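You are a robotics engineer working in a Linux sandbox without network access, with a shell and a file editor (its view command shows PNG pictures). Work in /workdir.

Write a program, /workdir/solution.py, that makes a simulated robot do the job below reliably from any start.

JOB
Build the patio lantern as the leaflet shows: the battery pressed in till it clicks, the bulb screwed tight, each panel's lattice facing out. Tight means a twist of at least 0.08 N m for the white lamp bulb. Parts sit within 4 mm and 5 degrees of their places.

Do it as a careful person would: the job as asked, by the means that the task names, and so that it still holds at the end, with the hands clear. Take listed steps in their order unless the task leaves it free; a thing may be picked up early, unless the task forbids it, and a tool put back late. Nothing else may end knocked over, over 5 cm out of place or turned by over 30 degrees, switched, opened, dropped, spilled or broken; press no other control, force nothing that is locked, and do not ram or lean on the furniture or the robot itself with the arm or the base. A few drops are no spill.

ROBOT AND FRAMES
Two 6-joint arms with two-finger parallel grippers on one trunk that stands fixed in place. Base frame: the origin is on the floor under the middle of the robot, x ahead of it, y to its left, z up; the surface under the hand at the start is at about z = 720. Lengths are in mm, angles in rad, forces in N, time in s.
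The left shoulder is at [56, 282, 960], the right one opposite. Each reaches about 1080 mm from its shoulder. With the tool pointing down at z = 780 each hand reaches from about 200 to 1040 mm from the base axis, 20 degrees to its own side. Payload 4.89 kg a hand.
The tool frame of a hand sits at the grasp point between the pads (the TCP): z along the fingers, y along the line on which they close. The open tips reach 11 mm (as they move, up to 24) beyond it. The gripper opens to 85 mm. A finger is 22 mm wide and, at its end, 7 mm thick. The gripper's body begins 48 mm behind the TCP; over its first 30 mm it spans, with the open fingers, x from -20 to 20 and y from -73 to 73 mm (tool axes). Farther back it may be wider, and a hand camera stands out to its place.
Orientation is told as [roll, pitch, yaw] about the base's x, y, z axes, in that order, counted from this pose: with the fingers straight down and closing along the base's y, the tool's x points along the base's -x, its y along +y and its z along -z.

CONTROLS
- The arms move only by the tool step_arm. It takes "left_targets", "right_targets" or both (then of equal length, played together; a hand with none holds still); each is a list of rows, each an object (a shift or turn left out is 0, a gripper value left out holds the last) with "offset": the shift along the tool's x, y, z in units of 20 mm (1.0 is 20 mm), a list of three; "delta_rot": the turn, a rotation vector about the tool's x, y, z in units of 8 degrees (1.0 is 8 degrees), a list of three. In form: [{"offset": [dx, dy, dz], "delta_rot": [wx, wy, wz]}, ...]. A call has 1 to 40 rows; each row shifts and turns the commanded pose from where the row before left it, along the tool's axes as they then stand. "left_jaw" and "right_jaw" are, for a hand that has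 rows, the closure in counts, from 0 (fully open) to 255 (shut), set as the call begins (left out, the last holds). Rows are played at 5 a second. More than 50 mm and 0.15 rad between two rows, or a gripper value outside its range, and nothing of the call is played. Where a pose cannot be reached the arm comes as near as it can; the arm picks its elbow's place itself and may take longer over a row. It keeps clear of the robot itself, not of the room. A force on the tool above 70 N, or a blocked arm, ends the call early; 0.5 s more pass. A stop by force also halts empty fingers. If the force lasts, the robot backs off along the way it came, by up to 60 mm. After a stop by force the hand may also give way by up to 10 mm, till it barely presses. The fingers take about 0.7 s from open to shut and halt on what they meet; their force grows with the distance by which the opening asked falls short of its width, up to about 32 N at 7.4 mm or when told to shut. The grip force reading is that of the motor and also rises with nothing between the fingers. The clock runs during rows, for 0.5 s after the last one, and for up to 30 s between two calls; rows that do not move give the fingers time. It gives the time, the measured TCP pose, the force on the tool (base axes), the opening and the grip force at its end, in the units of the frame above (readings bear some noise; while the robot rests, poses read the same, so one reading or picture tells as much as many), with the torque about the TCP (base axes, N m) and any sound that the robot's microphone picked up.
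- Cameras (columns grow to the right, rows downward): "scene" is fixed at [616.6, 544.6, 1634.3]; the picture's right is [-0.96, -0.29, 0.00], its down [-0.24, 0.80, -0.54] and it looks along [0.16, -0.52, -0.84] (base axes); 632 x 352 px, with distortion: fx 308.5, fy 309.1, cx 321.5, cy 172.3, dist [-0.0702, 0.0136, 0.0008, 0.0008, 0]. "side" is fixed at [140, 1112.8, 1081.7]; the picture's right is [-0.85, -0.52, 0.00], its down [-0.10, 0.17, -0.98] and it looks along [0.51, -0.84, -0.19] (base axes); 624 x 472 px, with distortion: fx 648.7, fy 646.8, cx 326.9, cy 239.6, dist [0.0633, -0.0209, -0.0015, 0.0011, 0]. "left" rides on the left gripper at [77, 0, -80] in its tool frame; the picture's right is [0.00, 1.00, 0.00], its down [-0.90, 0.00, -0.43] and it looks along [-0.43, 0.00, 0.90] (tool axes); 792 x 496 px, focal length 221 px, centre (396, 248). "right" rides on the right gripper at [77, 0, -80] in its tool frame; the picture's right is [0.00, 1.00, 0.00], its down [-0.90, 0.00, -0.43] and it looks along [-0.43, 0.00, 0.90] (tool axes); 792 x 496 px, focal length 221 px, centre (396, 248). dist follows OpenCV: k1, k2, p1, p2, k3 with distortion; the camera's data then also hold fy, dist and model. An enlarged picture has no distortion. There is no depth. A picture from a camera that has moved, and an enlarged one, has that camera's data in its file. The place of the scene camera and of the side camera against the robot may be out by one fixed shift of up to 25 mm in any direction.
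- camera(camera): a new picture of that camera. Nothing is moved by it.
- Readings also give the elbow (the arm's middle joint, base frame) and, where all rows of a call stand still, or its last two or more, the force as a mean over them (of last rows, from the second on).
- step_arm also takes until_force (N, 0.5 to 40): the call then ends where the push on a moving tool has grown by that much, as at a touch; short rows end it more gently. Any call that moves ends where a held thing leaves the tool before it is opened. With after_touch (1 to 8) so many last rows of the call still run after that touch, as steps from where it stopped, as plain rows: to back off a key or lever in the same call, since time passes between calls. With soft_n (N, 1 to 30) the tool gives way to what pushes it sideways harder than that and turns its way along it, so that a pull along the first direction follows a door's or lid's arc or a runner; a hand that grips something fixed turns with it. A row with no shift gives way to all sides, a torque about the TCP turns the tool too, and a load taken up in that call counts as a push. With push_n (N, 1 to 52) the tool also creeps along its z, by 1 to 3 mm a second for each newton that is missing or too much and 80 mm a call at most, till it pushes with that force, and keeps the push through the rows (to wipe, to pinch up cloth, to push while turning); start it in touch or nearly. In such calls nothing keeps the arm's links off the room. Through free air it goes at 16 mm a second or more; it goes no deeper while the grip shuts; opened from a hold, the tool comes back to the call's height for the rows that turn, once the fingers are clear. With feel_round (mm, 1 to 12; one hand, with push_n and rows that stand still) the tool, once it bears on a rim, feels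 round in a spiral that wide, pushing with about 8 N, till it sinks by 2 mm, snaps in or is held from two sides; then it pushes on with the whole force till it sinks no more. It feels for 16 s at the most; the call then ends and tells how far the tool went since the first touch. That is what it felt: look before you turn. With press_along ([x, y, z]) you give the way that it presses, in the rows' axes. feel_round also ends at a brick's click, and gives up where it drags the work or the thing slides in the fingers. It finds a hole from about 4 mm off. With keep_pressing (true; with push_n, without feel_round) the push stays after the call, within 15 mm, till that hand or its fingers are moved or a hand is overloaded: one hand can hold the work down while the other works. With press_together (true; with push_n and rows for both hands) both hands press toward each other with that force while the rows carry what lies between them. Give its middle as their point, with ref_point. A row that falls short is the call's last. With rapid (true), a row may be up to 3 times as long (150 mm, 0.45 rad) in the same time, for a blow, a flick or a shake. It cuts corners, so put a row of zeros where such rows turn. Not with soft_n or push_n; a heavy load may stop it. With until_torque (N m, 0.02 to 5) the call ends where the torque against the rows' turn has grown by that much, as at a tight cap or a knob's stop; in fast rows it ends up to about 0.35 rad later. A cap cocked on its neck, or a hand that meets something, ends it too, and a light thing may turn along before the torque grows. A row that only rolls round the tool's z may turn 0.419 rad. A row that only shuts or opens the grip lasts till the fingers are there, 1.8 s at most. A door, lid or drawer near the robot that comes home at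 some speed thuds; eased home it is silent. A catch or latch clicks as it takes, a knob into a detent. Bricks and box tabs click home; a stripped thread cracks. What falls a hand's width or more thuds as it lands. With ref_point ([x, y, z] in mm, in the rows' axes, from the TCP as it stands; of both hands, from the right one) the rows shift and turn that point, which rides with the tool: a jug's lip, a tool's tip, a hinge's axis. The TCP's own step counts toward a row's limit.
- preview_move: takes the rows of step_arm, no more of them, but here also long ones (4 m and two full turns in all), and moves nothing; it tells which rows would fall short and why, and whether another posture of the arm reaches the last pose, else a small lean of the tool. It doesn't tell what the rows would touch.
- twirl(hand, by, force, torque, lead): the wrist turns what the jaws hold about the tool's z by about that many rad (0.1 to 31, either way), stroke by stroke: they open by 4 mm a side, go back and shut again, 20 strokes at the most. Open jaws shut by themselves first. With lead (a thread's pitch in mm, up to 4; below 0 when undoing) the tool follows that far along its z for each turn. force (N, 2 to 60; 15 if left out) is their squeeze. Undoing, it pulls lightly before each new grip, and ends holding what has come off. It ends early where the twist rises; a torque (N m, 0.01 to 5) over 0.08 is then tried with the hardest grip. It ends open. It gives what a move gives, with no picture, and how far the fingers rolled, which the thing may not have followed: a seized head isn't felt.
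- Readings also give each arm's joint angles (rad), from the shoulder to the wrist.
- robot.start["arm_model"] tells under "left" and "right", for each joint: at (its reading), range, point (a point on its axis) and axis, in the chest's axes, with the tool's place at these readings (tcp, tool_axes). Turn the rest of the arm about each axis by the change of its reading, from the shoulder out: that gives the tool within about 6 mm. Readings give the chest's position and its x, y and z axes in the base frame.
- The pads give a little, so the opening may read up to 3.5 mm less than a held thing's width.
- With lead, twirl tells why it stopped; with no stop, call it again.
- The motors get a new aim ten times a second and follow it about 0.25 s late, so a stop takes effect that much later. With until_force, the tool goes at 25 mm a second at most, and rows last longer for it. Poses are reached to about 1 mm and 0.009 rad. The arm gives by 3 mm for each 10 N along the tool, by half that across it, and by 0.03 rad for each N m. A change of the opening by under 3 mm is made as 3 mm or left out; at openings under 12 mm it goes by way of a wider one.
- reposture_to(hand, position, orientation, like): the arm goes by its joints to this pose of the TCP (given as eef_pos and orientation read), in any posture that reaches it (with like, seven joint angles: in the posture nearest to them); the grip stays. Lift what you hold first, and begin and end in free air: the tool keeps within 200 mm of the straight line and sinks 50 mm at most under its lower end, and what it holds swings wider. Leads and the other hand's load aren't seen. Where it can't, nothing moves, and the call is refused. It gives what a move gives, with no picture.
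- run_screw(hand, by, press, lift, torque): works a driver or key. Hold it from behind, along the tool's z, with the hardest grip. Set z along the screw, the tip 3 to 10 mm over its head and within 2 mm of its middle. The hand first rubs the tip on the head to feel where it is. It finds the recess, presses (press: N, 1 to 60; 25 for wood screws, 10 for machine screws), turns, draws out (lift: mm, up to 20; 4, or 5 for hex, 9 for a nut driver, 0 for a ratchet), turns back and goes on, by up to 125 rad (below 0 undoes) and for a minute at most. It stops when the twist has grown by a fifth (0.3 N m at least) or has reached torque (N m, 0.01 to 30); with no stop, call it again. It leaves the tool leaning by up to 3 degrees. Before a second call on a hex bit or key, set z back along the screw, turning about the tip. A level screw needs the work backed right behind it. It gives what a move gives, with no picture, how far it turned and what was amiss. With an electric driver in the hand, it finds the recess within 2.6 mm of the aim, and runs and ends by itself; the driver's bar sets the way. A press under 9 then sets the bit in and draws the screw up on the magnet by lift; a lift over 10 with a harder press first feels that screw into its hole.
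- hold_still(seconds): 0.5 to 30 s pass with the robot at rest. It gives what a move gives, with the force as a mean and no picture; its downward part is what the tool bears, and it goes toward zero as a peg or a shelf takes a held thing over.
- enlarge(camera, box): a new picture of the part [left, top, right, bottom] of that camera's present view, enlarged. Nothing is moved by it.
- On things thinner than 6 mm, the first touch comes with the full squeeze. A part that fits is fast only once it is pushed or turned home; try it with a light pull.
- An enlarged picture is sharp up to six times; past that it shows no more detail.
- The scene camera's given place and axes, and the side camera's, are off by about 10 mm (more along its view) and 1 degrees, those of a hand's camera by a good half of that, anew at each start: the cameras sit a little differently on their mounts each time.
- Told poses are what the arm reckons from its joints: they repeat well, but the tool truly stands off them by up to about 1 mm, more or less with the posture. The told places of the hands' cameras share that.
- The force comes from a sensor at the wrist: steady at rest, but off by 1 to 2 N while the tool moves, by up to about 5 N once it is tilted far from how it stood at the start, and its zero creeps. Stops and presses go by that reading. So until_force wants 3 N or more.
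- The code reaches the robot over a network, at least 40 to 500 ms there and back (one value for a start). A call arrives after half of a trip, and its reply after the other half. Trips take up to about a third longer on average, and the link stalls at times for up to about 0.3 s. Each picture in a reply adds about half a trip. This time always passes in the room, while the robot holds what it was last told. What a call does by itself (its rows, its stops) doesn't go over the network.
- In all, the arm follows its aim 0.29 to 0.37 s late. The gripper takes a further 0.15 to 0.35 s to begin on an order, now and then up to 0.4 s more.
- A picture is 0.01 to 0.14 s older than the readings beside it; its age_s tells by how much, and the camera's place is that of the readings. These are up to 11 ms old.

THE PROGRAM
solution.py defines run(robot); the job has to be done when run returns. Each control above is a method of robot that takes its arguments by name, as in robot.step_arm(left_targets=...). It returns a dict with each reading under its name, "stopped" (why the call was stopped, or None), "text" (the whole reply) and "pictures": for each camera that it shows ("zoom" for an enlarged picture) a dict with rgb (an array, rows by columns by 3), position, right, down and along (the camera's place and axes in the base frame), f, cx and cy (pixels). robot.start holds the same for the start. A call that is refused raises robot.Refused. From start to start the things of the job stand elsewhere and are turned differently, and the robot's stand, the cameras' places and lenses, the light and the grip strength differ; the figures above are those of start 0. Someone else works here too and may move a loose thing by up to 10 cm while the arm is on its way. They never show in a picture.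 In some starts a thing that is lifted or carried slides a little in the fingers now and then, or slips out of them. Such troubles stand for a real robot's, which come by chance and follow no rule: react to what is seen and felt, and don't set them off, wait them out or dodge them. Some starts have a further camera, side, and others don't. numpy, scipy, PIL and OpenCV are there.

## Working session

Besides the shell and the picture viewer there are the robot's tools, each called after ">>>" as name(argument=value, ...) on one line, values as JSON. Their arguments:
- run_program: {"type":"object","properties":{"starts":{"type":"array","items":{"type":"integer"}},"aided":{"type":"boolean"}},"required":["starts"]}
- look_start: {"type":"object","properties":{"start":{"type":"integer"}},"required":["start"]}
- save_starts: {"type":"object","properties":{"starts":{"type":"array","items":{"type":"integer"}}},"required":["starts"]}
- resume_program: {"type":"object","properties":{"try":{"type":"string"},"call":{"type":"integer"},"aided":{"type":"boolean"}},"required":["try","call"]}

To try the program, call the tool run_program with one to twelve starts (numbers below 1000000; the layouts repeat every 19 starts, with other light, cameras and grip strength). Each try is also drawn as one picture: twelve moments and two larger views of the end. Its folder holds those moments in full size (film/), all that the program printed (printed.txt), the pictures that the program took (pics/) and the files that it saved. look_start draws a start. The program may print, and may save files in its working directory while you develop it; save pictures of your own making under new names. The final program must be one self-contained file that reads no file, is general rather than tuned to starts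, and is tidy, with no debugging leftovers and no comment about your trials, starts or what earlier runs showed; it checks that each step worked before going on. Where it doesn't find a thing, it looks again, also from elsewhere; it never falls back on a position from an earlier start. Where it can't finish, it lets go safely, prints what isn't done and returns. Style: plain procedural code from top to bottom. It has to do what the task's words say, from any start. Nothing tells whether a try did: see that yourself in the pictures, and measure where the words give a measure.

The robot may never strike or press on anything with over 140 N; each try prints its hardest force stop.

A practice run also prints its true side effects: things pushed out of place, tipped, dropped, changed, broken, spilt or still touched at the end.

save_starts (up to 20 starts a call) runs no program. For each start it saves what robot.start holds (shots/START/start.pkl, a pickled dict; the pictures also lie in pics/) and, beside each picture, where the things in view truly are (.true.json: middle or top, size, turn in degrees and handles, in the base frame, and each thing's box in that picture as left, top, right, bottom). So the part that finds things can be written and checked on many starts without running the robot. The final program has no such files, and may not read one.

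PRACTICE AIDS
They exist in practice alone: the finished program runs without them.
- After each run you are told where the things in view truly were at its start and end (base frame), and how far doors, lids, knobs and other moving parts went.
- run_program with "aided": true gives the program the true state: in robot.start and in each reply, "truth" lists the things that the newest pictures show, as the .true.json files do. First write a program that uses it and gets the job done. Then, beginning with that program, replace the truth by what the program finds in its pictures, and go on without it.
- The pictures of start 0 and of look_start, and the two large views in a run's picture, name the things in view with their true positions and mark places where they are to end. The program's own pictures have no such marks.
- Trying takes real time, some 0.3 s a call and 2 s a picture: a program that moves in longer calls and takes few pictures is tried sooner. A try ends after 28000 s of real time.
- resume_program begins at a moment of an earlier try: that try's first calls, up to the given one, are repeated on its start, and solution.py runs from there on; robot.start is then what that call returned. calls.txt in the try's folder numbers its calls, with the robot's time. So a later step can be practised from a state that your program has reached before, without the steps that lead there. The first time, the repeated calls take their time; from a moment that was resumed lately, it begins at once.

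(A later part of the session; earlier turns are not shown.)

View /workdir/tmp/m.png

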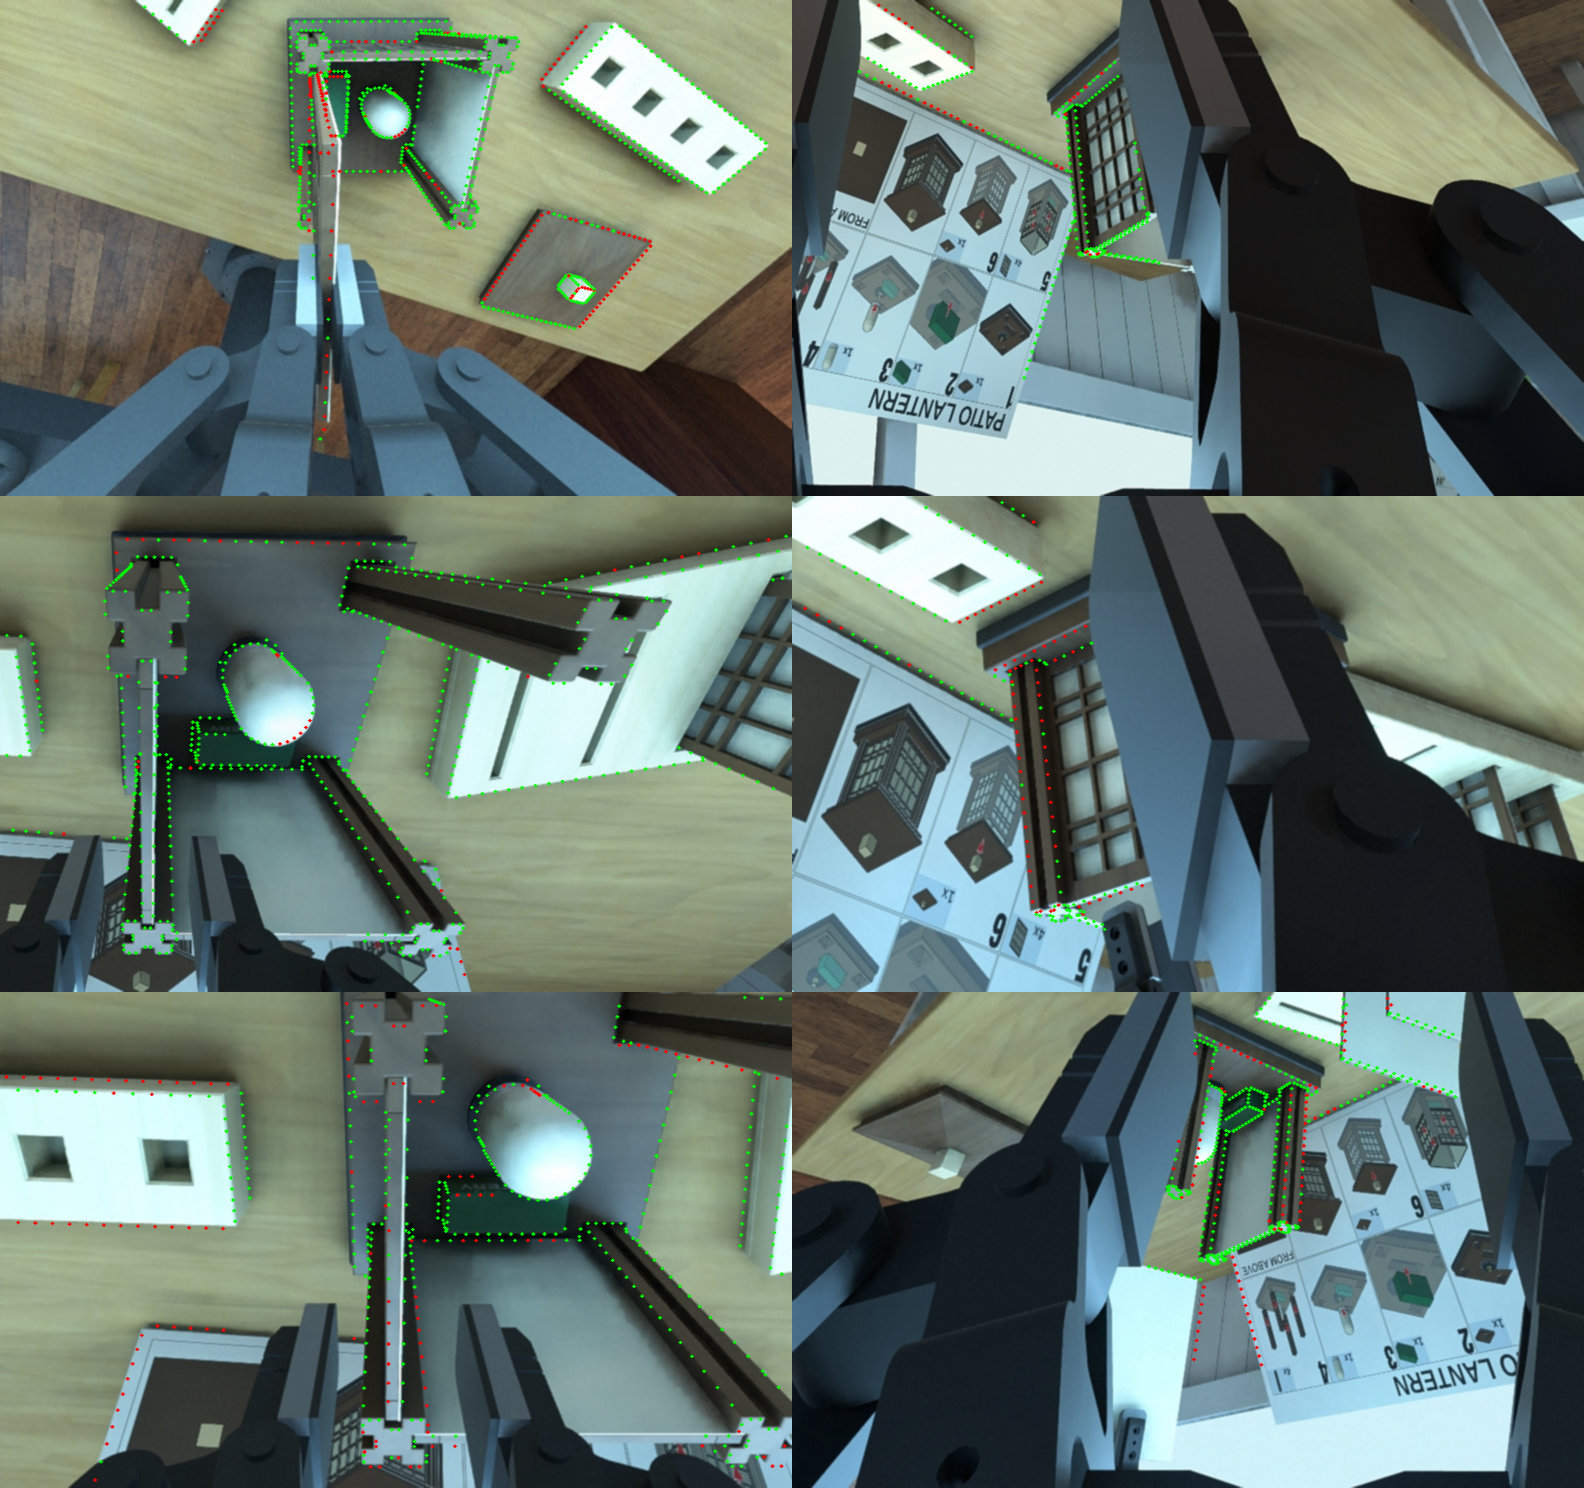

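```bash
cd /workdir && wc -l src/*.py dev/*.py && cat build.sh && cat src/p1_model.py
```

```text
   271 src/p1_model.py
   163 src/p2_motion.py
   277 src/p3_vision.py
   296 src/p3b_looking.py
   481 src/p4_steps.py
    55 dev/aid.py
    24 dev/e1.py
    23 dev/e2.py
    55 dev/e3.py
    39 dev/e4.py
    23 dev/e5.py
     7 dev/e6.py
    57 dev/fit0.py
    49 dev/kin.py
    63 dev/lib0.py
   101 dev/log.py
    72 dev/mock.py
    10 dev/mont.py
     9 dev/ov.py
    10 dev/sub.py
    10 dev/t_kin.py
    19 dev/t_survey.py
    16 dev/tr.py
    13 dev/troubles.py
    25 dev/u.py
    43 dev/vu.py
  2211 total
#!/bin/sh
# dev build (with logging) or final build: ./build.sh [final]
cd /workdir
cat src/p1_model.py src/p2_motion.py src/p3_vision.py src/p3b_looking.py src/p4_steps.py > solution.py
[ "$1" = final ] || cat dev/log.py >> solution.py
python3 -c "import ast;ast.parse(open('solution.py').read())"
"""Builds the patio lantern: base, battery, bulb, four posts, four panels, roof.

Lengths are in mm and poses are 4 x 4 matrices in the robot's base frame. A part's own frame has its
origin in the middle of its foot and z pointing up, as the part stands in the finished lantern.
"""
from types import SimpleNamespace

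import cv2
import numpy as np
from numpy.linalg import inv, norm
from scipy.optimize import least_squares
from scipy.spatial.transform import Rotation


class Setback(Exception):
    """A step did not work out and has to be tried afresh."""


# ---------------------------------------------------------------- poses

def frame(at=(0, 0, 0), x=0.0, y=0.0, z=0.0):
    """The pose at a point, turned about x, then y, then z by so many degrees."""
    pose = np.eye(4)
    pose[:3, :3] = Rotation.from_euler('xyz', [x, y, z], degrees=True).as_matrix()
    pose[:3, 3] = at
    return pose


def pointing(at, yaw=0.0, lean=0.0):
    """A tool pose with the fingers down; a positive lean lowers the camera's side."""
    return frame(at, y=180 - lean, z=yaw)


def screw(change):
    """The pose made of a shift and a rotation vector."""
    pose = np.eye(4)
    pose[:3, :3] = cv2.Rodrigues(np.array(change[3:6], float))[0]
    pose[:3, 3] = change[:3]
    return pose


def shifted(pose, by):
    pose = pose.copy()
    pose[..., :3, 3] += by
    return pose


def raised(pose, by):
    return shifted(pose, (0, 0, by))


def placed(pose, points):
    """Points given in a pose's frame, seen from outside it."""
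    return points @ np.swapaxes(pose[..., :3, :3], -1, -2) + pose[..., None, :3, 3]


def apart(a, b):
    """Distance and angle in degrees between two poses."""
    return norm(a[:3, 3] - b[:3, 3]), np.degrees(Rotation.from_matrix(a[:3, :3].T @ b[:3, :3]).magnitude())


def heading(pose):
    return np.degrees(np.arctan2(pose[1, 0], pose[0, 0]))


def line(start, end, step):
    """Poses on the straight way from one pose to another, both included."""
    turn = Rotation.from_matrix(start[:3, :3].T @ end[:3, :3]).as_rotvec()
    way = end[:3, 3] - start[:3, 3]
    count = max(1, int(np.ceil(max(norm(way) / step, norm(turn) / 0.1))))
    return np.array([shifted(start @ screw(np.r_[0, 0, 0, turn * t]), way * t) for t in np.linspace(0, 1, count + 1)])


# ---------------------------------------------------------------- the kit

TABLE = 720.0
QUARTERS = (0, 90, 180, 270)

# Each kind of thing as boxes: middle, half size.
SOLIDS = {
    'base': [((0, 0, 6), (82, 82, 6)), ((0, 0, 21), (78, 78, 9)), ((0, 12, 33), (14, 14, 3)), ((0, 12, 41), (4, 4, 6))],
    'battery': [((0, 0, 18), (29.7, 10.6, 17.7))],
    'bulb': [((0, 0, 37), (18, 18, 37))],
    'post': [((0, 0, 78), (10, 10, 78))],
    'panel': [((0, 0, 69.5), (51.5, 2.15, 69.5))],
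    'roof': [((0, 0, 6), (76, 76, 6)), ((0, 0, 14.5), (82.7, 82.7, 2.5)), ((0, 0, 21), (42, 42, 4)), ((0, 0, 40), (11.7, 11.7, 16))],
    'post holder': [((0, 0, 17), (35, 125, 17))],
    'panel holder': [((0, 0, 14), (66, 120, 14))],
    'leaflet': [((2, 0, 153), (2, 210, 153))],
}

# Where the parts stand in their holders, and where they belong on the base. A panel's lattice faces its -y.
STORED = {
    'post': [frame((0, y, 10)) for y in (-93, -31, 31, 93)],
    'panel': [frame((0, y + 1, 8), x=3) for y in (-90, -30, 30, 90)],
}
SEATS = {
    'battery': [frame((0, -32, 14))],
    'bulb': [frame((0, 12, 36))],
    'post': [frame(z=turn) @ frame((58, 58, 14)) for turn in QUARTERS],
    'panel': [frame(z=turn) @ frame((0, -58, 30)) for turn in QUARTERS],
    'roof': [frame((0, 0, 159))],
}
# How far above its seat a part first meets the lantern, and the turns about z that leave it the same.
DEPTH = {'battery': 16, 'bulb': 11, 'post': 16, 'panel': 140, 'roof': 10}
TURNS = {'battery': (0, 180), 'bulb': range(0, 360, 30), 'post': QUARTERS, 'panel': (0,), 'roof': QUARTERS}


def outline(kind):
    """Points along the edges of a thing's boxes."""
    points = []
    for middle, half in SOLIDS[kind]:
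        ticks = [np.linspace(-1, 1, int(h / 9) + 2) for h in half]
        grid = np.stack(np.meshgrid(*ticks), -1).reshape(-1, 3)
        points.append(middle + grid[(abs(grid) == 1).sum(1) >= 2] * half)
    return np.vstack(points)


def add_thing(cell, kind, pose, on=None):
    thing = SimpleNamespace(kind=kind, pose=pose, on=on, number=len(cell.things))
    cell.things.append(thing)
    return thing


def all_of(cell, kind):
    return [thing for thing in cell.things if thing.kind == kind]


def the(cell, kind):
    return all_of(cell, kind)[0]


def riders(cell, thing):
    return [other for other in cell.things if other.on is thing]


def relocate(cell, thing, pose):
    """Notes a thing's new pose; what stands in it goes along."""
    for rider in riders(cell, thing):
        rider.pose = pose @ inv(thing.pose) @ rider.pose
    thing.pose = pose


def upright(thing):
    return thing.pose[2, 2] > 0.9


# ---------------------------------------------------------------- the arms

SIDE = {'left': 1.0, 'right': -1.0}
OTHER = {'left': 'right', 'right': 'left'}
SHOULDER = np.array([60.0, 420.0, 960.0])
TRUNK = np.array([200.0, 480.0, 1080.0])
UPPER_ARM, FOREARM, WRIST_ASIDE, WRIST_AHEAD, TOOL_LENGTH = 425.0, 392.0, 134.0, 100.0, 242.0
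JOINT_LOW = np.array([-2.9, -1.55, 0.25, -1.05, 0.35, -2.98])
JOINT_HIGH = np.array([2.9, 1.9, 2.65, 4.6, 2.8, 2.98])

# Balls (x, y, z, radius) round the gripper's body, its camera and the wrist, in the tool's frame.
HAND_BALLS = np.array([
    (0, 0, -68, 24), (0, 42, -88, 26), (0, -42, -88, 26), (0, 0, -108, 40), (0, 0, -150, 42), (0, 0, -195, 42),
    (0, 0, -242, 45), (0, 0, -275, 42), (50, 0, -110, 24), (82, 0, -91, 32)], float)


def turned(vectors, axis, angles):
    """Each vector turned about a coordinate axis by its own angle."""
    i, j = (axis + 1) % 3, (axis + 2) % 3
    result = vectors.copy()
    result[:, i] = np.cos(angles) * vectors[:, i] - np.sin(angles) * vectors[:, j]
    result[:, j] = np.sin(angles) * vectors[:, i] + np.cos(angles) * vectors[:, j]
    return result


def joints_for(hand, tools):
    """Joint angles for a stack of tool poses; NaN where the arm cannot get there."""
    mirror = np.array([1, SIDE[hand], 1])
    x, z = tools[:, :3, 0] * mirror, tools[:, :3, 2] * mirror
    wrist = tools[:, :3, 3] * mirror - TOOL_LENGTH * z - SHOULDER
    with np.errstate(invalid='ignore'):
        out = np.sqrt(wrist[:, 0] ** 2 + wrist[:, 1] ** 2 - WRIST_ASIDE ** 2)
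        swing = np.arctan2(wrist[:, 1], wrist[:, 0]) + np.arctan2(WRIST_ASIDE, out)
        x, z = turned(x, 2, -swing), turned(z, 2, -swing)
        bend, pitch = np.arccos(-z[:, 1]), np.arctan2(-z[:, 0], -z[:, 2])
        ahead, up = out - WRIST_AHEAD * np.cos(pitch), wrist[:, 2] + WRIST_AHEAD * np.sin(pitch)
        elbow = np.arccos((ahead ** 2 + up ** 2 - UPPER_ARM ** 2 - FOREARM ** 2) / (2 * UPPER_ARM * FOREARM))
    lift = np.arctan2(ahead, up) - np.arctan2(FOREARM * np.sin(elbow), UPPER_ARM + FOREARM * np.cos(elbow))
    x = turned(turned(x, 1, -pitch), 0, -bend)
    joints = np.c_[-swing, lift, elbow, lift + elbow - pitch, bend, np.arctan2(x[:, 2], -x[:, 0])]
    joints[np.isnan(elbow)] = np.nan
    return joints


def reachable(hand, tools, spare=0.0):
    """Which poses lie inside the joints' ranges, with that many rad to spare."""
    joints = joints_for(hand, tools)
    return np.all((joints > JOINT_LOW + spare) & (joints < JOINT_HIGH - spare), 1)


def arm_points(hand, joints):
    """Elbow, end of the forearm and the two wrist joints for a stack of joint angles."""
    slope, pitch, none = joints[:, 1] + joints[:, 2], joints[:, 1] + joints[:, 2] - joints[:, 3], 0 * joints[:, 0]
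    elbow = UPPER_ARM * np.c_[np.sin(joints[:, 1]), none, np.cos(joints[:, 1])]
    end = elbow + FOREARM * np.c_[np.sin(slope), none, np.cos(slope)]
    inner = end - (0, WRIST_ASIDE, 0)
    outer = inner + WRIST_AHEAD * np.c_[np.cos(pitch), none, -np.sin(pitch)]
    return [(turned(point, 2, -joints[:, 0]) + SHOULDER) * (1, SIDE[hand], 1) for point in (elbow, end, inner, outer)]


def tools_for(hand, joints):
    """Tool poses for a stack of joint angles."""
    axes = []
    for axis in ((-1.0, 0, 0), (0, -1.0, 0)):
        axis = turned(turned(np.tile(axis, (len(joints), 1)), 1, joints[:, 5]), 0, joints[:, 4])
        axis = turned(turned(axis, 1, joints[:, 1] + joints[:, 2] - joints[:, 3]), 2, -joints[:, 0])
        axes.append(axis * (1, SIDE[hand], 1))
    x, z = axes
    tools = np.tile(np.eye(4), (len(joints), 1, 1))
    tools[:, :3] = np.stack([x, np.cross(z, x), z, arm_points(hand, joints)[3] + TOOL_LENGTH * z], -1)
    return tools


def tip_reach(opening):
    """How far the finger tips reach beyond the TCP."""
    return 24.3 - 57 * (1 - np.sqrt(1 - (opening / 114 - 0.104) ** 2))


def finger_balls(opening):
    tip, half = tip_reach(opening), opening / 2
    links = ((half + 1, tip - 10, 11), (half + 7, tip - 32, 13), (0.6 * half + 26, tip - 68, 22))
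    return np.array([(0, side * y, z, radius) for y, z, radius in links for side in (1, -1)])


def arm_balls(hand, tools, opening):
    """Middles and radii of balls that cover the arm at each tool pose; the first four are the fingers."""
    elbow, end, inner, outer = arm_points(hand, joints_for(hand, tools))
    links = [elbow + (end - elbow) * t for t in np.linspace(0, 1, 6)]
    links += [end + (inner - end) * t for t in (-0.2, 0.5, 1)] + [inner + (outer - inner) * t for t in (-0.25, 0.5)]
    own = np.vstack([finger_balls(opening), HAND_BALLS])
    middles = np.concatenate([placed(tools, own[:, :3]), np.stack(links, 1)], 1)
    return middles, np.r_[own[:, 3], 65, np.full(len(links) - 1, 46)]


def gaps(points, things):
    """Each point's distance from the nearest of these things."""
    nearest = np.full(points.shape[:-1], 1000.0)
    for thing in things:
        local = (points - thing.pose[:3, 3]) @ thing.pose[:3, :3]
        for middle, half in SOLIDS[thing.kind]:
            nearest = np.minimum(nearest, norm(np.maximum(abs(local - middle) - half, 0), axis=-1))
    return nearest


def room(cell, hand, tools, opening, ignore=(), load=None, other_arm=True):
    """The least gap, at each tool pose, between the arm with its load and all else; negative out of reach."""
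    least = np.full(len(tools), -100.0)
    fine = reachable(hand, tools, -0.03)
    if not fine.any():
        return least
    things = [thing for thing in cell.things if thing.on not in (hand, 'lost') and not any(thing is x for x in ignore)]
    middles, radii = arm_balls(hand, tools[fine], opening)
    gap = (gaps(middles, things) - radii).min(1)
    gap = np.minimum(gap, (middles[:, 4:, 2] - radii[4:]).min(1) - TABLE)
    gap = np.minimum(gap, (norm(np.maximum(abs(middles) - TRUNK, 0), axis=-1) - radii).min(1))
    if load is not None:
        gap = np.minimum(gap, gaps(placed(tools[fine], load), things).min(1))
    if other_arm:
        others, other_radii = arm_balls(OTHER[hand], tool_pose(cell, OTHER[hand])[None], 85)
        between = norm(middles[:, :, None] - others[0], axis=-1) - radii[:, None] - other_radii
        gap = np.minimum(gap, between.min((1, 2)) - 30)
    least[fine] = gap
    return least
```

```bash
cd /workdir && cat src/p2_motion.py && cat src/p3_vision.py
```

```text
# ---------------------------------------------------------------- moving

STILL = {'offset': [0, 0, 0]}
HIGHWAY = TABLE + 190


def tool_pose(cell, hand):
    return frame(cell.reading[hand + '_eef_pos'], *np.degrees(cell.reading[hand + '_orientation'])) @ frame(y=180)


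def opening_of(cell, hand):
    return cell.reading[hand + '_opening']


def held_by(cell, hand):
    return next((thing for thing in cell.things if thing.on == hand), None)


def take_reading(cell, reply):
    cell.reading = reply
    for hand in SIDE:
        thing = held_by(cell, hand)
        if thing:
            relocate(cell, thing, tool_pose(cell, hand) @ inv(thing.grip))
    return reply


def rebase(cell, hand):
    """Counts further moves from where the hand is measured to be."""
    cell.aim[hand] = tool_pose(cell, hand)


def play(cell, hand, rows, opening=None, **options):
    """Plays rows of any number, and tells whether they all ran."""
    if opening is not None:
        options[hand + '_jaw'] = int(round(255 * (1 - opening / 85)))
    for first in range(0, len(rows), 40):
        reply = take_reading(cell, cell.robot.step_arm(**{hand + '_targets': rows[first:first + 40]}, **options))
        cut_short = bool(reply['stopped']) or 'out of reach' in reply['text']
        if cut_short or 'push_n' in options:
            rebase(cell, hand)
        thing = held_by(cell, hand)
        if thing and ('left the tool' in reply['text'] or opening_of(cell, hand) < thing.width - 2.5):
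            thing.on = 'lost'
            raise Setback(f'the {thing.kind} slipped out of the fingers')
        if cut_short:
            return False
    return True


def follow(cell, hand, path, opening=None, rest=0, **options):
    """Moves along poses that begin at the hand's present aim, and tells whether nothing stopped it."""
    steps = inv(path[:-1]) @ path[1:]
    turns = Rotation.from_matrix(steps[:, :3, :3]).as_rotvec() / np.radians(8)
    rows = [{'offset': (step[:3, 3] / 20).tolist(), 'delta_rot': turn.tolist()} for step, turn in zip(steps, turns)]
    cell.aim[hand] = path[-1]
    return play(cell, hand, rows + [STILL] * rest, opening, **options)


def set_jaws(cell, hand, opening):
    play(cell, hand, [STILL] * 2, opening)


def glide(cell, hand, goal, step=25.0, **options):
    return follow(cell, hand, line(cell.aim[hand], goal, step), **options)


def settle(cell, hand):
    """Makes up for what the hand, in free air, stands off its aim."""
    goal = cell.aim[hand]
    for _ in range(2):
        distance, angle = apart(tool_pose(cell, hand), goal)
        if distance > 1.5 or angle > 0.5:
            rebase(cell, hand)
            glide(cell, hand, goal, 10, rest=1)


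def go(cell, hand, goal, step=25.0):
    """Moves in a straight line through free air."""
    if not glide(cell, hand, goal, step, rest=1):
        raise Setback(f'the {hand} hand was stopped on its way')
    settle(cell, hand)


def ascent(hand, tool, height):
    """The way up to a height, drawn in toward the shoulder where the arm's reach asks for it."""
    inward = SHOULDER * (1, SIDE[hand], 1) - tool[:3, 3]
    inward[2] = 0
    pulls = np.arange(0, 200, 4.0)[:, None] * inward / norm(inward)
    path = [tool]
    for rise in np.arange(12, height - tool[2, 3] + 12, 12.0):
        choices = shifted(np.tile(raised(tool, rise), (len(pulls), 1, 1)), pulls)
        path.append(choices[np.argmax(reachable(hand, choices, -0.01))])


def route(cell, hand, start, goal, opening, load=None, ignore=(), other_arm=True):
    """A clear way up, across and down again as three stacks of poses, or None."""
    hanging = np.vstack([(0, 0, 24)] + ([load] if load is not None else []))
    lowest = max(pose[2, 3] - placed(pose, hanging)[:, 2].min() for pose in (start, goal))
    ends = room(cell, hand, np.array([start, goal]), opening, ignore, load, other_arm)
    for extra in (0, 35, 70, 120, 180) if reachable(hand, goal[None], -0.03)[0] else ():
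        height = max(HIGHWAY + lowest, min(start[2, 3], goal[2, 3])) + extra
        up, down = ascent(hand, start, height), ascent(hand, goal, height)[::-1]
        first, last = joints_for(hand, np.array([up[-1], down[0]]))
        if np.isnan(first + last).any():
            continue
        count = int(max(abs(last - first).max() / 0.04, apart(up[-1], down[0])[0] / 12)) + 2
        across = tools_for(hand, np.linspace(first, last, count))
        needed = (min(12, ends[0] - 2), min(15, ends.min() + 5), min(12, ends[1] - 2))
        legs = (up, across, down)
        if all(room(cell, hand, leg, opening, ignore, load, other_arm).min() >= gap for leg, gap in zip(legs, needed)):
            return legs
    return None


def load_of(kind, grip):
    """A held thing's outline in the tool's frame."""
    return placed(inv(grip), outline(kind))


def thinned(path):
    """As few of a path's poses as the length of a row allows."""
    kept = [path[0]]
    for pose, following in zip(path[1:], path[2:]):
        distance, angle = apart(kept[-1], following)
        if distance > 38 or angle > 7:
            kept.append(pose)
    return np.vstack([path[:1]] + [line(a, b, 45)[1:] for a, b in zip(kept, kept[1:] + [path[-1]])])


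def travel(cell, hand, goal, opening=None):
    """Takes the hand over everything on the table to a pose in free air."""
    thing = held_by(cell, hand)
    load = load_of(thing.kind, thing.grip) if thing else None
    width = max(opening_of(cell, hand), opening or 0)
    legs = route(cell, hand, cell.aim[hand], goal, width, load)
    if legs is None and apart(tool_pose(cell, OTHER[hand]), parking(OTHER[hand]))[0] > 20:
        park(cell, OTHER[hand])
        legs = route(cell, hand, cell.aim[hand], goal, width, load)
    if legs is None:
        raise Setback(f'there is no clear way for the {hand} hand')
    for leg, jaws, rest in zip(legs, (None, opening, None), (0, 1, 2)):
        if len(leg) > 1 and not follow(cell, hand, thinned(leg), jaws, rest):
            raise Setback(f'the {hand} hand was stopped on its way')
    settle(cell, hand)


def parking(hand):
    return pointing((470, 540 * SIDE[hand], TABLE + 360), -45 * SIDE[hand], 20)


def park(cell, hand):
    if apart(tool_pose(cell, hand), parking(hand))[0] > 20:
        travel(cell, hand, parking(hand))



def take_hand(cell, hand):
    """Makes this the working hand and gets the other out of its way."""
    cell.hand = hand
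    park(cell, OTHER[hand])

# ---------------------------------------------------------------- the edges that things show

def edge(a, b):
    """Points along a straight edge, each followed by the edge's direction."""
    a, b = np.array(a, float), np.array(b, float)
    count = max(2, int(round(norm(b - a) ** 0.7 / 1.8)))
    along = (np.arange(count)[:, None] + 0.75) / (count + 0.5)
    return np.c_[a + (b - a) * along, np.tile((b - a) / norm(b - a), (count, 1))]


def corners_of(half_x, half_y, z, x=0.0, y=0.0):
    return [(x + i * half_x, y + j * half_y, z) for i, j in ((1, 1), (-1, 1), (-1, -1), (1, -1))]


def loop(corners):
    return np.vstack([edge(a, b) for a, b in zip(corners, corners[1:] + corners[:1])])


def struts(lower, upper):
    return np.vstack([edge(a, b) for a, b in zip(lower, upper)])


def block(half_x, half_y, bottom, top):
    lower, upper = corners_of(half_x, half_y, bottom), corners_of(half_x, half_y, top)
    return np.vstack([loop(lower), loop(upper), struts(lower, upper)])


def circle(radius, z, y=0.0, count=20):
    cos, sin = np.cos(np.arange(count) * 2 * np.pi / count), np.sin(np.arange(count) * 2 * np.pi / count)
    return np.c_[radius * cos, y + radius * sin, np.full(count, z), -sin, cos, np.zeros(count)]


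def carried(pose, edges):
    return np.c_[placed(pose, edges[:, :3]), edges[:, 3:] @ pose[:3, :3].T]


def post_end(z):
    """The outline of a post's end, with a groove in each side."""
    side = [((10, -10, z), (10, -2.8, z)), ((10, 2.8, z), (10, 10, z)), ((6, -2.8, z), (6, 2.8, z))]
    return np.vstack([carried(frame(z=turn), edge(a, b)) for turn in QUARTERS for a, b in side])


EDGES = {
    'base': np.vstack([loop(corners_of(78, 78, 30)), loop(corners_of(32.3, 13.3, 30, 0, -32)), circle(20, 36, 12)]
                      + [loop(corners_of(12.3, 12.3, 30, x, y)) for x in (-58, 58) for y in (-58, 58)]),
    'battery': block(29.7, 10.6, 0.3, 35.7),
    'post': np.vstack([post_end(0), post_end(156), struts(corners_of(10, 10, 0), corners_of(10, 10, 156))]),
    'panel': block(51.5, 2.15, 0, 139),
    'roof': np.vstack([loop(corners_of(82.7, 82.7, 17)), block(11.7, 11.7, 31.5, 55.8)]),
    'post holder': np.vstack([loop(corners_of(35, 125, 34)), loop(corners_of(35, 125, 0))]),
    'panel holder': np.vstack([loop(corners_of(66, 120, 28)), loop(corners_of(66, 120, 0))]),
    'leaflet': loop([(0, 210, 0), (0, -210, 0), (0, -210, 306), (0, 210, 306)]),
}


def bulb_edges(eye):
    """The bulb's contour as seen from a point in its own frame."""
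    facing = frame(z=np.degrees(np.arctan2(eye[1], eye[0])))
    distance = max(np.hypot(eye[0], eye[1]), 1e-6)
    sides = []
    for radius, bottom, top in ((17, 0, 14), (18, 14, 56)):
        if distance > radius:
            x, y = radius ** 2 / distance, radius * np.sqrt(1 - (radius / distance) ** 2)
            sides += [edge((x, side * y, bottom), (x, side * y, top)) for side in (1, -1)]
    foot = circle(17, 0, count=24)
    foot = foot[(foot[:, 0] * distance > 17 ** 2) | (eye[2] < 0)]
    away = np.hypot(distance, eye[2] - 56)
    towards = frame((0, 0, 56), y=np.degrees(np.arctan2(distance, eye[2] - 56)))
    dome = carried(towards, circle(18 * np.sqrt(1 - (18 / away) ** 2), 18 ** 2 / away, count=32))
    return carried(facing, np.vstack(sides + [foot, dome[dome[:, 2] >= 56]]))


def edges_of(thing, eye):
    return carried(thing.pose, bulb_edges(placed(inv(thing.pose), eye[None])[0]) if thing.kind == 'bulb' else EDGES[thing.kind])


def hand_boxes(opening):
    """The gripper as boxes in the tool's frame, for what it hides."""
    tip, half = tip_reach(opening), opening / 2
    boxes = [((0, 0, -64), (20, 30 + half / 2, 18)), ((0, 0, -190), (36, 40, 105))]
    for side in (1, -1):
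        boxes += [((0, side * (half + 4), tip - 19), (12, 4.5, 20)), ((0, side * (half + 14), tip - 44), (15, 14, 26))]
    return boxes


def unhidden(cell, eye, points, skip=None):
    """Which points the eye sees past the things and the hands."""
    solids = [(thing.pose, SOLIDS[thing.kind]) for thing in cell.things
              if thing.on != 'lost' and thing is not skip]
    solids += [(tool_pose(cell, hand), hand_boxes(opening_of(cell, hand))) for hand in SIDE]
    seen = np.ones(len(points), bool)
    for pose, boxes in solids:
        start = (points - pose[:3, 3]) @ pose[:3, :3]
        way = (eye - points) @ pose[:3, :3] + 1e-9
        for middle, half in boxes:
            a, b = [(middle - start + side * (np.array(half) - 0.3)) / way for side in (-1, 1)]
            seen &= np.maximum(np.minimum(a, b).max(1), 0) > np.minimum(np.maximum(a, b).min(1), 1)
    return seen


def edges_seen(cell, view, thing, with_riders=True):
    """The edges of a thing, and of what stands in it, that a view should show."""
    eye = view.pose[:3, 3]
    parts = []
    for part in [thing] + (riders(cell, thing) if with_riders else []):
        edges = edges_of(part, eye)
        parts.append(edges[unhidden(cell, eye, edges[:, :3], part if part.kind == 'bulb' else None)])
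    edges = np.vstack(parts)
    rays = edges[:, :3] - eye
    crossing = norm(np.cross(rays, edges[:, 3:]), axis=1) > 0.08 * norm(rays, axis=1)
    return edges[crossing & in_picture(view, edges[:, :3])]


# ---------------------------------------------------------------- pictures

WIDTH, HEIGHT, FOCAL = 792, 496, 221.1
MOUNT = frame((77, 0, -80), y=-25.5) @ frame(z=90)


def pixels(view, points):
    local = (points - view.pose[:3, 3]) @ view.pose[:3, :3]
    return view.centre + view.focal * local[..., :2] / np.maximum(local[..., 2:], 1e-3)


def in_picture(view, points):
    at = pixels(view, points)
    return np.all((at > 5) & (at < np.array(view.rgb.shape[1::-1]) - 5), -1)


def sample(image, at):
    at = (at - 0.5).astype(np.float32)
    return cv2.remap(image, at[..., 0], at[..., 1], cv2.INTER_LINEAR)


def view_from(cell, hand, picture):
    pose = np.eye(4)
    pose[:3, :3] = Rotation.from_matrix(np.array([picture['right'], picture['down'], picture['along']]).T).as_matrix()
    pose[:3, 3] = picture['position']
    rgb = cv2.GaussianBlur(np.asarray(picture['rgb'], np.float32), (0, 0), 0.8)
    return SimpleNamespace(hand=hand, rgb=rgb, pose=pose @ cell.mount_error[hand], focal=picture['f'],
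                           centre=np.array([picture['cx'], picture['cy']]), field=None)


def picture_of(cell, hand, points, margin=15):
    """A hand's picture, enlarged to just hold these points and so many mm round them."""
    pose = tool_pose(cell, hand) @ MOUNT @ cell.mount_error[hand]
    whole = np.array([WIDTH, HEIGHT])
    camera = SimpleNamespace(pose=pose, focal=FOCAL, centre=whole / 2)
    spread = margin * np.vstack([np.eye(3), -np.eye(3)])
    at = np.clip(pixels(camera, (points[:, None] + spread).reshape(-1, 3)), 0, whole)
    size = whole * np.clip((np.ptp(at, axis=0) / whole).max(), 1 / 6, 1)
    corner = np.clip((at.min(0) + at.max(0) - size) / 2, 0, whole - size)
    box = [int(value) for value in np.r_[corner, corner + size]]
    return view_from(cell, hand, cell.robot.enlarge(camera=hand, box=box)['pictures']['zoom'])


def edge_field(view):
    """For each pixel, how plainly an edge runs there, as the cosine and sine of its doubled angle."""
    if view.field is None:
        light = view.rgb.mean(2, keepdims=True) + 25
        gx, gy = [cv2.Sobel(view.rgb, cv2.CV_32F, *order, scale=1 / 8) / light for order in ((1, 0), (0, 1))]
        doubled = np.dstack([(gy * gy - gx * gx).sum(2), -2 * (gx * gy).sum(2)])
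        view.field = doubled / (norm(doubled, axis=2, keepdims=True) + 0.05 ** 2)
    return view.field


# ---------------------------------------------------------------- fitting things to pictures

def scores(view, edges, turns, shifts, blur):
    """How well edges lie on the picture's, for each turn (a pose) followed by each shift; blur is in mm."""
    total = np.zeros((len(turns), len(shifts)), np.float32)
    if len(edges):
        depth = norm(edges[:, :3].mean(0) + shifts.mean(0) - view.pose[:3, 3])
        sigma = max(1.0, blur * view.focal / depth)
        field = cv2.GaussianBlur(edge_field(view), (0, 0), sigma) - 0.7 * cv2.GaussianBlur(edge_field(view), (0, 0), 2.5 * sigma)
        field *= max(1.5, sigma)
        field /= np.hypot(1, norm(field, axis=2, keepdims=True))
        moves = (shifts @ view.pose[:3, :3]).astype(np.float32)
        for i, turn in enumerate(turns):
            local = carried(inv(view.pose) @ turn, edges).astype(np.float32)
            x, y, z = [local[:, k] + moves[:, k:k + 1] for k in range(3)]
            x, y = x / z, y / z
            dx, dy = local[:, 3] - x * local[:, 5], local[:, 4] - y * local[:, 5]
            u, v = [float(view.focal) * value + float(centre) - 0.5 for value, centre in zip((x, y), view.centre)]
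            found = cv2.remap(field, u, v, cv2.INTER_LINEAR)
            total[i] = ((found[..., 0] * (dx * dx - dy * dy) + found[..., 1] * 2 * dx * dy) / (dx * dx + dy * dy + 1e-6)).sum(1)
    return total


def grid(*ranges):
    return np.stack(np.meshgrid(*ranges, indexing='ij'), -1).reshape(-1, len(ranges))


def steps(reach, step):
    return np.arange(-reach, reach + step / 2, step)


def middle_of(thing):
    return placed(thing.pose, np.array([SOLIDS[thing.kind][0][0]], float))[0]


def nudge(cell, views, thing, pivot, turns, shifts, blur=1.3):
    """Moves a thing's pose to the best of some turns and shifts, given in the pivot's frame."""
    turns, shifts = [pivot @ turn @ inv(pivot) for turn in turns], shifts @ pivot[:3, :3].T
    total = sum(scores(view, edges_seen(cell, view, thing), turns, shifts, blur) for view in views)
    i, j = np.unravel_index(np.argmax(total), total.shape)
    relocate(cell, thing, shifted(turns[i] @ thing.pose, shifts[j]))


def match_edges(view, edges, reach):
    """For each edge point: the direction across it, how far that way the picture's edge lies, and mm per pixel."""
    points = edges[:, :3]
    across = np.cross(points - view.pose[:3, 3], edges[:, 3:])
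    across /= norm(across, axis=1, keepdims=True)
    at = pixels(view, points)
    along = pixels(view, points + edges[:, 3:]) - at
    along /= norm(along, axis=1, keepdims=True)
    normal = np.c_[-along[:, 1], along[:, 0]]
    scale = 1 / ((pixels(view, points + across) - at) * normal).sum(1)
    offsets = steps(16, 0.5)
    line_at = at[:, None] + offsets[:, None] * normal[:, None]
    profile = np.mean([sample(view.rgb, line_at + k * along[:, None]) for k in (-3, -1.5, 0, 1.5, 3)], 0)
    slope = norm(profile[:, 2:] - profile[:, :-2], axis=2)
    before, here, after = slope[:, :-2], slope[:, 1:-1], slope[:, 2:]
    contrast = here / (profile[:, 2:-2].mean(2) + 25)
    nearness = offsets[2:-2] / np.maximum(reach / abs(scale), 2)[:, None]
    merit = np.sqrt(contrast) * np.exp(-1.5 * nearness ** 2)
    merit *= (here > before) & (here >= after) & (contrast > 0.03) & (abs(nearness) < 1.3)
    best = np.arange(len(points)), merit.argmax(1)
    between = 0.25 * (before[best] - after[best]) / np.minimum(before[best] - 2 * here[best] + after[best], -1e-6)
    return across, np.where(merit[best] > 0, (offsets[2:-2][best[1]] + between) * scale, np.nan), abs(scale)


def refine(cell, views, movers):
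    """Fits poses to the pictures' edges. A mover is a thing, a pivot, and its doubt in mm and degrees about that.

    All views but the first may give a little, as the two arms do not quite agree on where they are.
    """
    views = views[:1] + [SimpleNamespace(**vars(view)) for view in views[1:]]
    things = [mover[0] for mover in movers]
    movers = movers + [(view, view.pose, (1, 1, 1, 0.2, 0.2, 0.1)) for view in views[1:]]
    doubt = np.concatenate([np.r_[spread[:3], np.radians(spread[3:])] for _, _, spread in movers])
    moved = np.zeros(len(doubt))
    for reach in (2.5, 2.0, 1.5, 1.0, 0.8):
        slopes, misses = [np.zeros((0, len(doubt)))], [np.zeros(0)]
        for view in views:
            for thing in things:
                edges = edges_seen(cell, view, thing)
                if len(edges):
                    across, miss, scale = match_edges(view, edges, reach)
                    blocks = [((mover is thing) - (mover is view)) * np.c_[
                        across @ pivot[:3, :3], np.cross(edges[:, :3] - pivot[:3, 3], across) @ pivot[:3, :3]]
                        for mover, pivot, _ in movers]
                    noise, found = 0.2 + 0.6 * scale, np.isfinite(miss)
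                    slopes.append((np.hstack(blocks) * doubt / noise[:, None])[found])
                    misses.append((miss / noise)[found])
        slopes, misses, step = np.vstack(slopes), np.concatenate(misses), np.zeros(len(doubt))
        for _ in range(6):
            weights = 0.3 / (1 + ((misses - slopes @ step) / reach) ** 2) ** 2
            step = np.linalg.solve((slopes.T * weights) @ slopes + np.eye(len(doubt)), (slopes.T * weights) @ misses - moved)
        moved += step
        for (mover, pivot, _), change in zip(movers, (step * doubt).reshape(-1, 6)):
            relocate(cell, mover, pivot @ screw(change) @ inv(pivot) @ mover.pose)
    return [agreement(cell, views, thing) for thing in things]


def agreement(cell, views, thing):
    """The share of a thing's edges that the pictures show where they should be."""
    hits = count = 0
    for view in views:
        edges = edges_seen(cell, view, thing)
        if len(edges):
            _, miss, scale = match_edges(view, edges, 0.8)
            hits, count = hits + np.sum(abs(miss) < 0.4 + 0.8 * scale), count + len(edges)
    return hits / max(count, 25)
```

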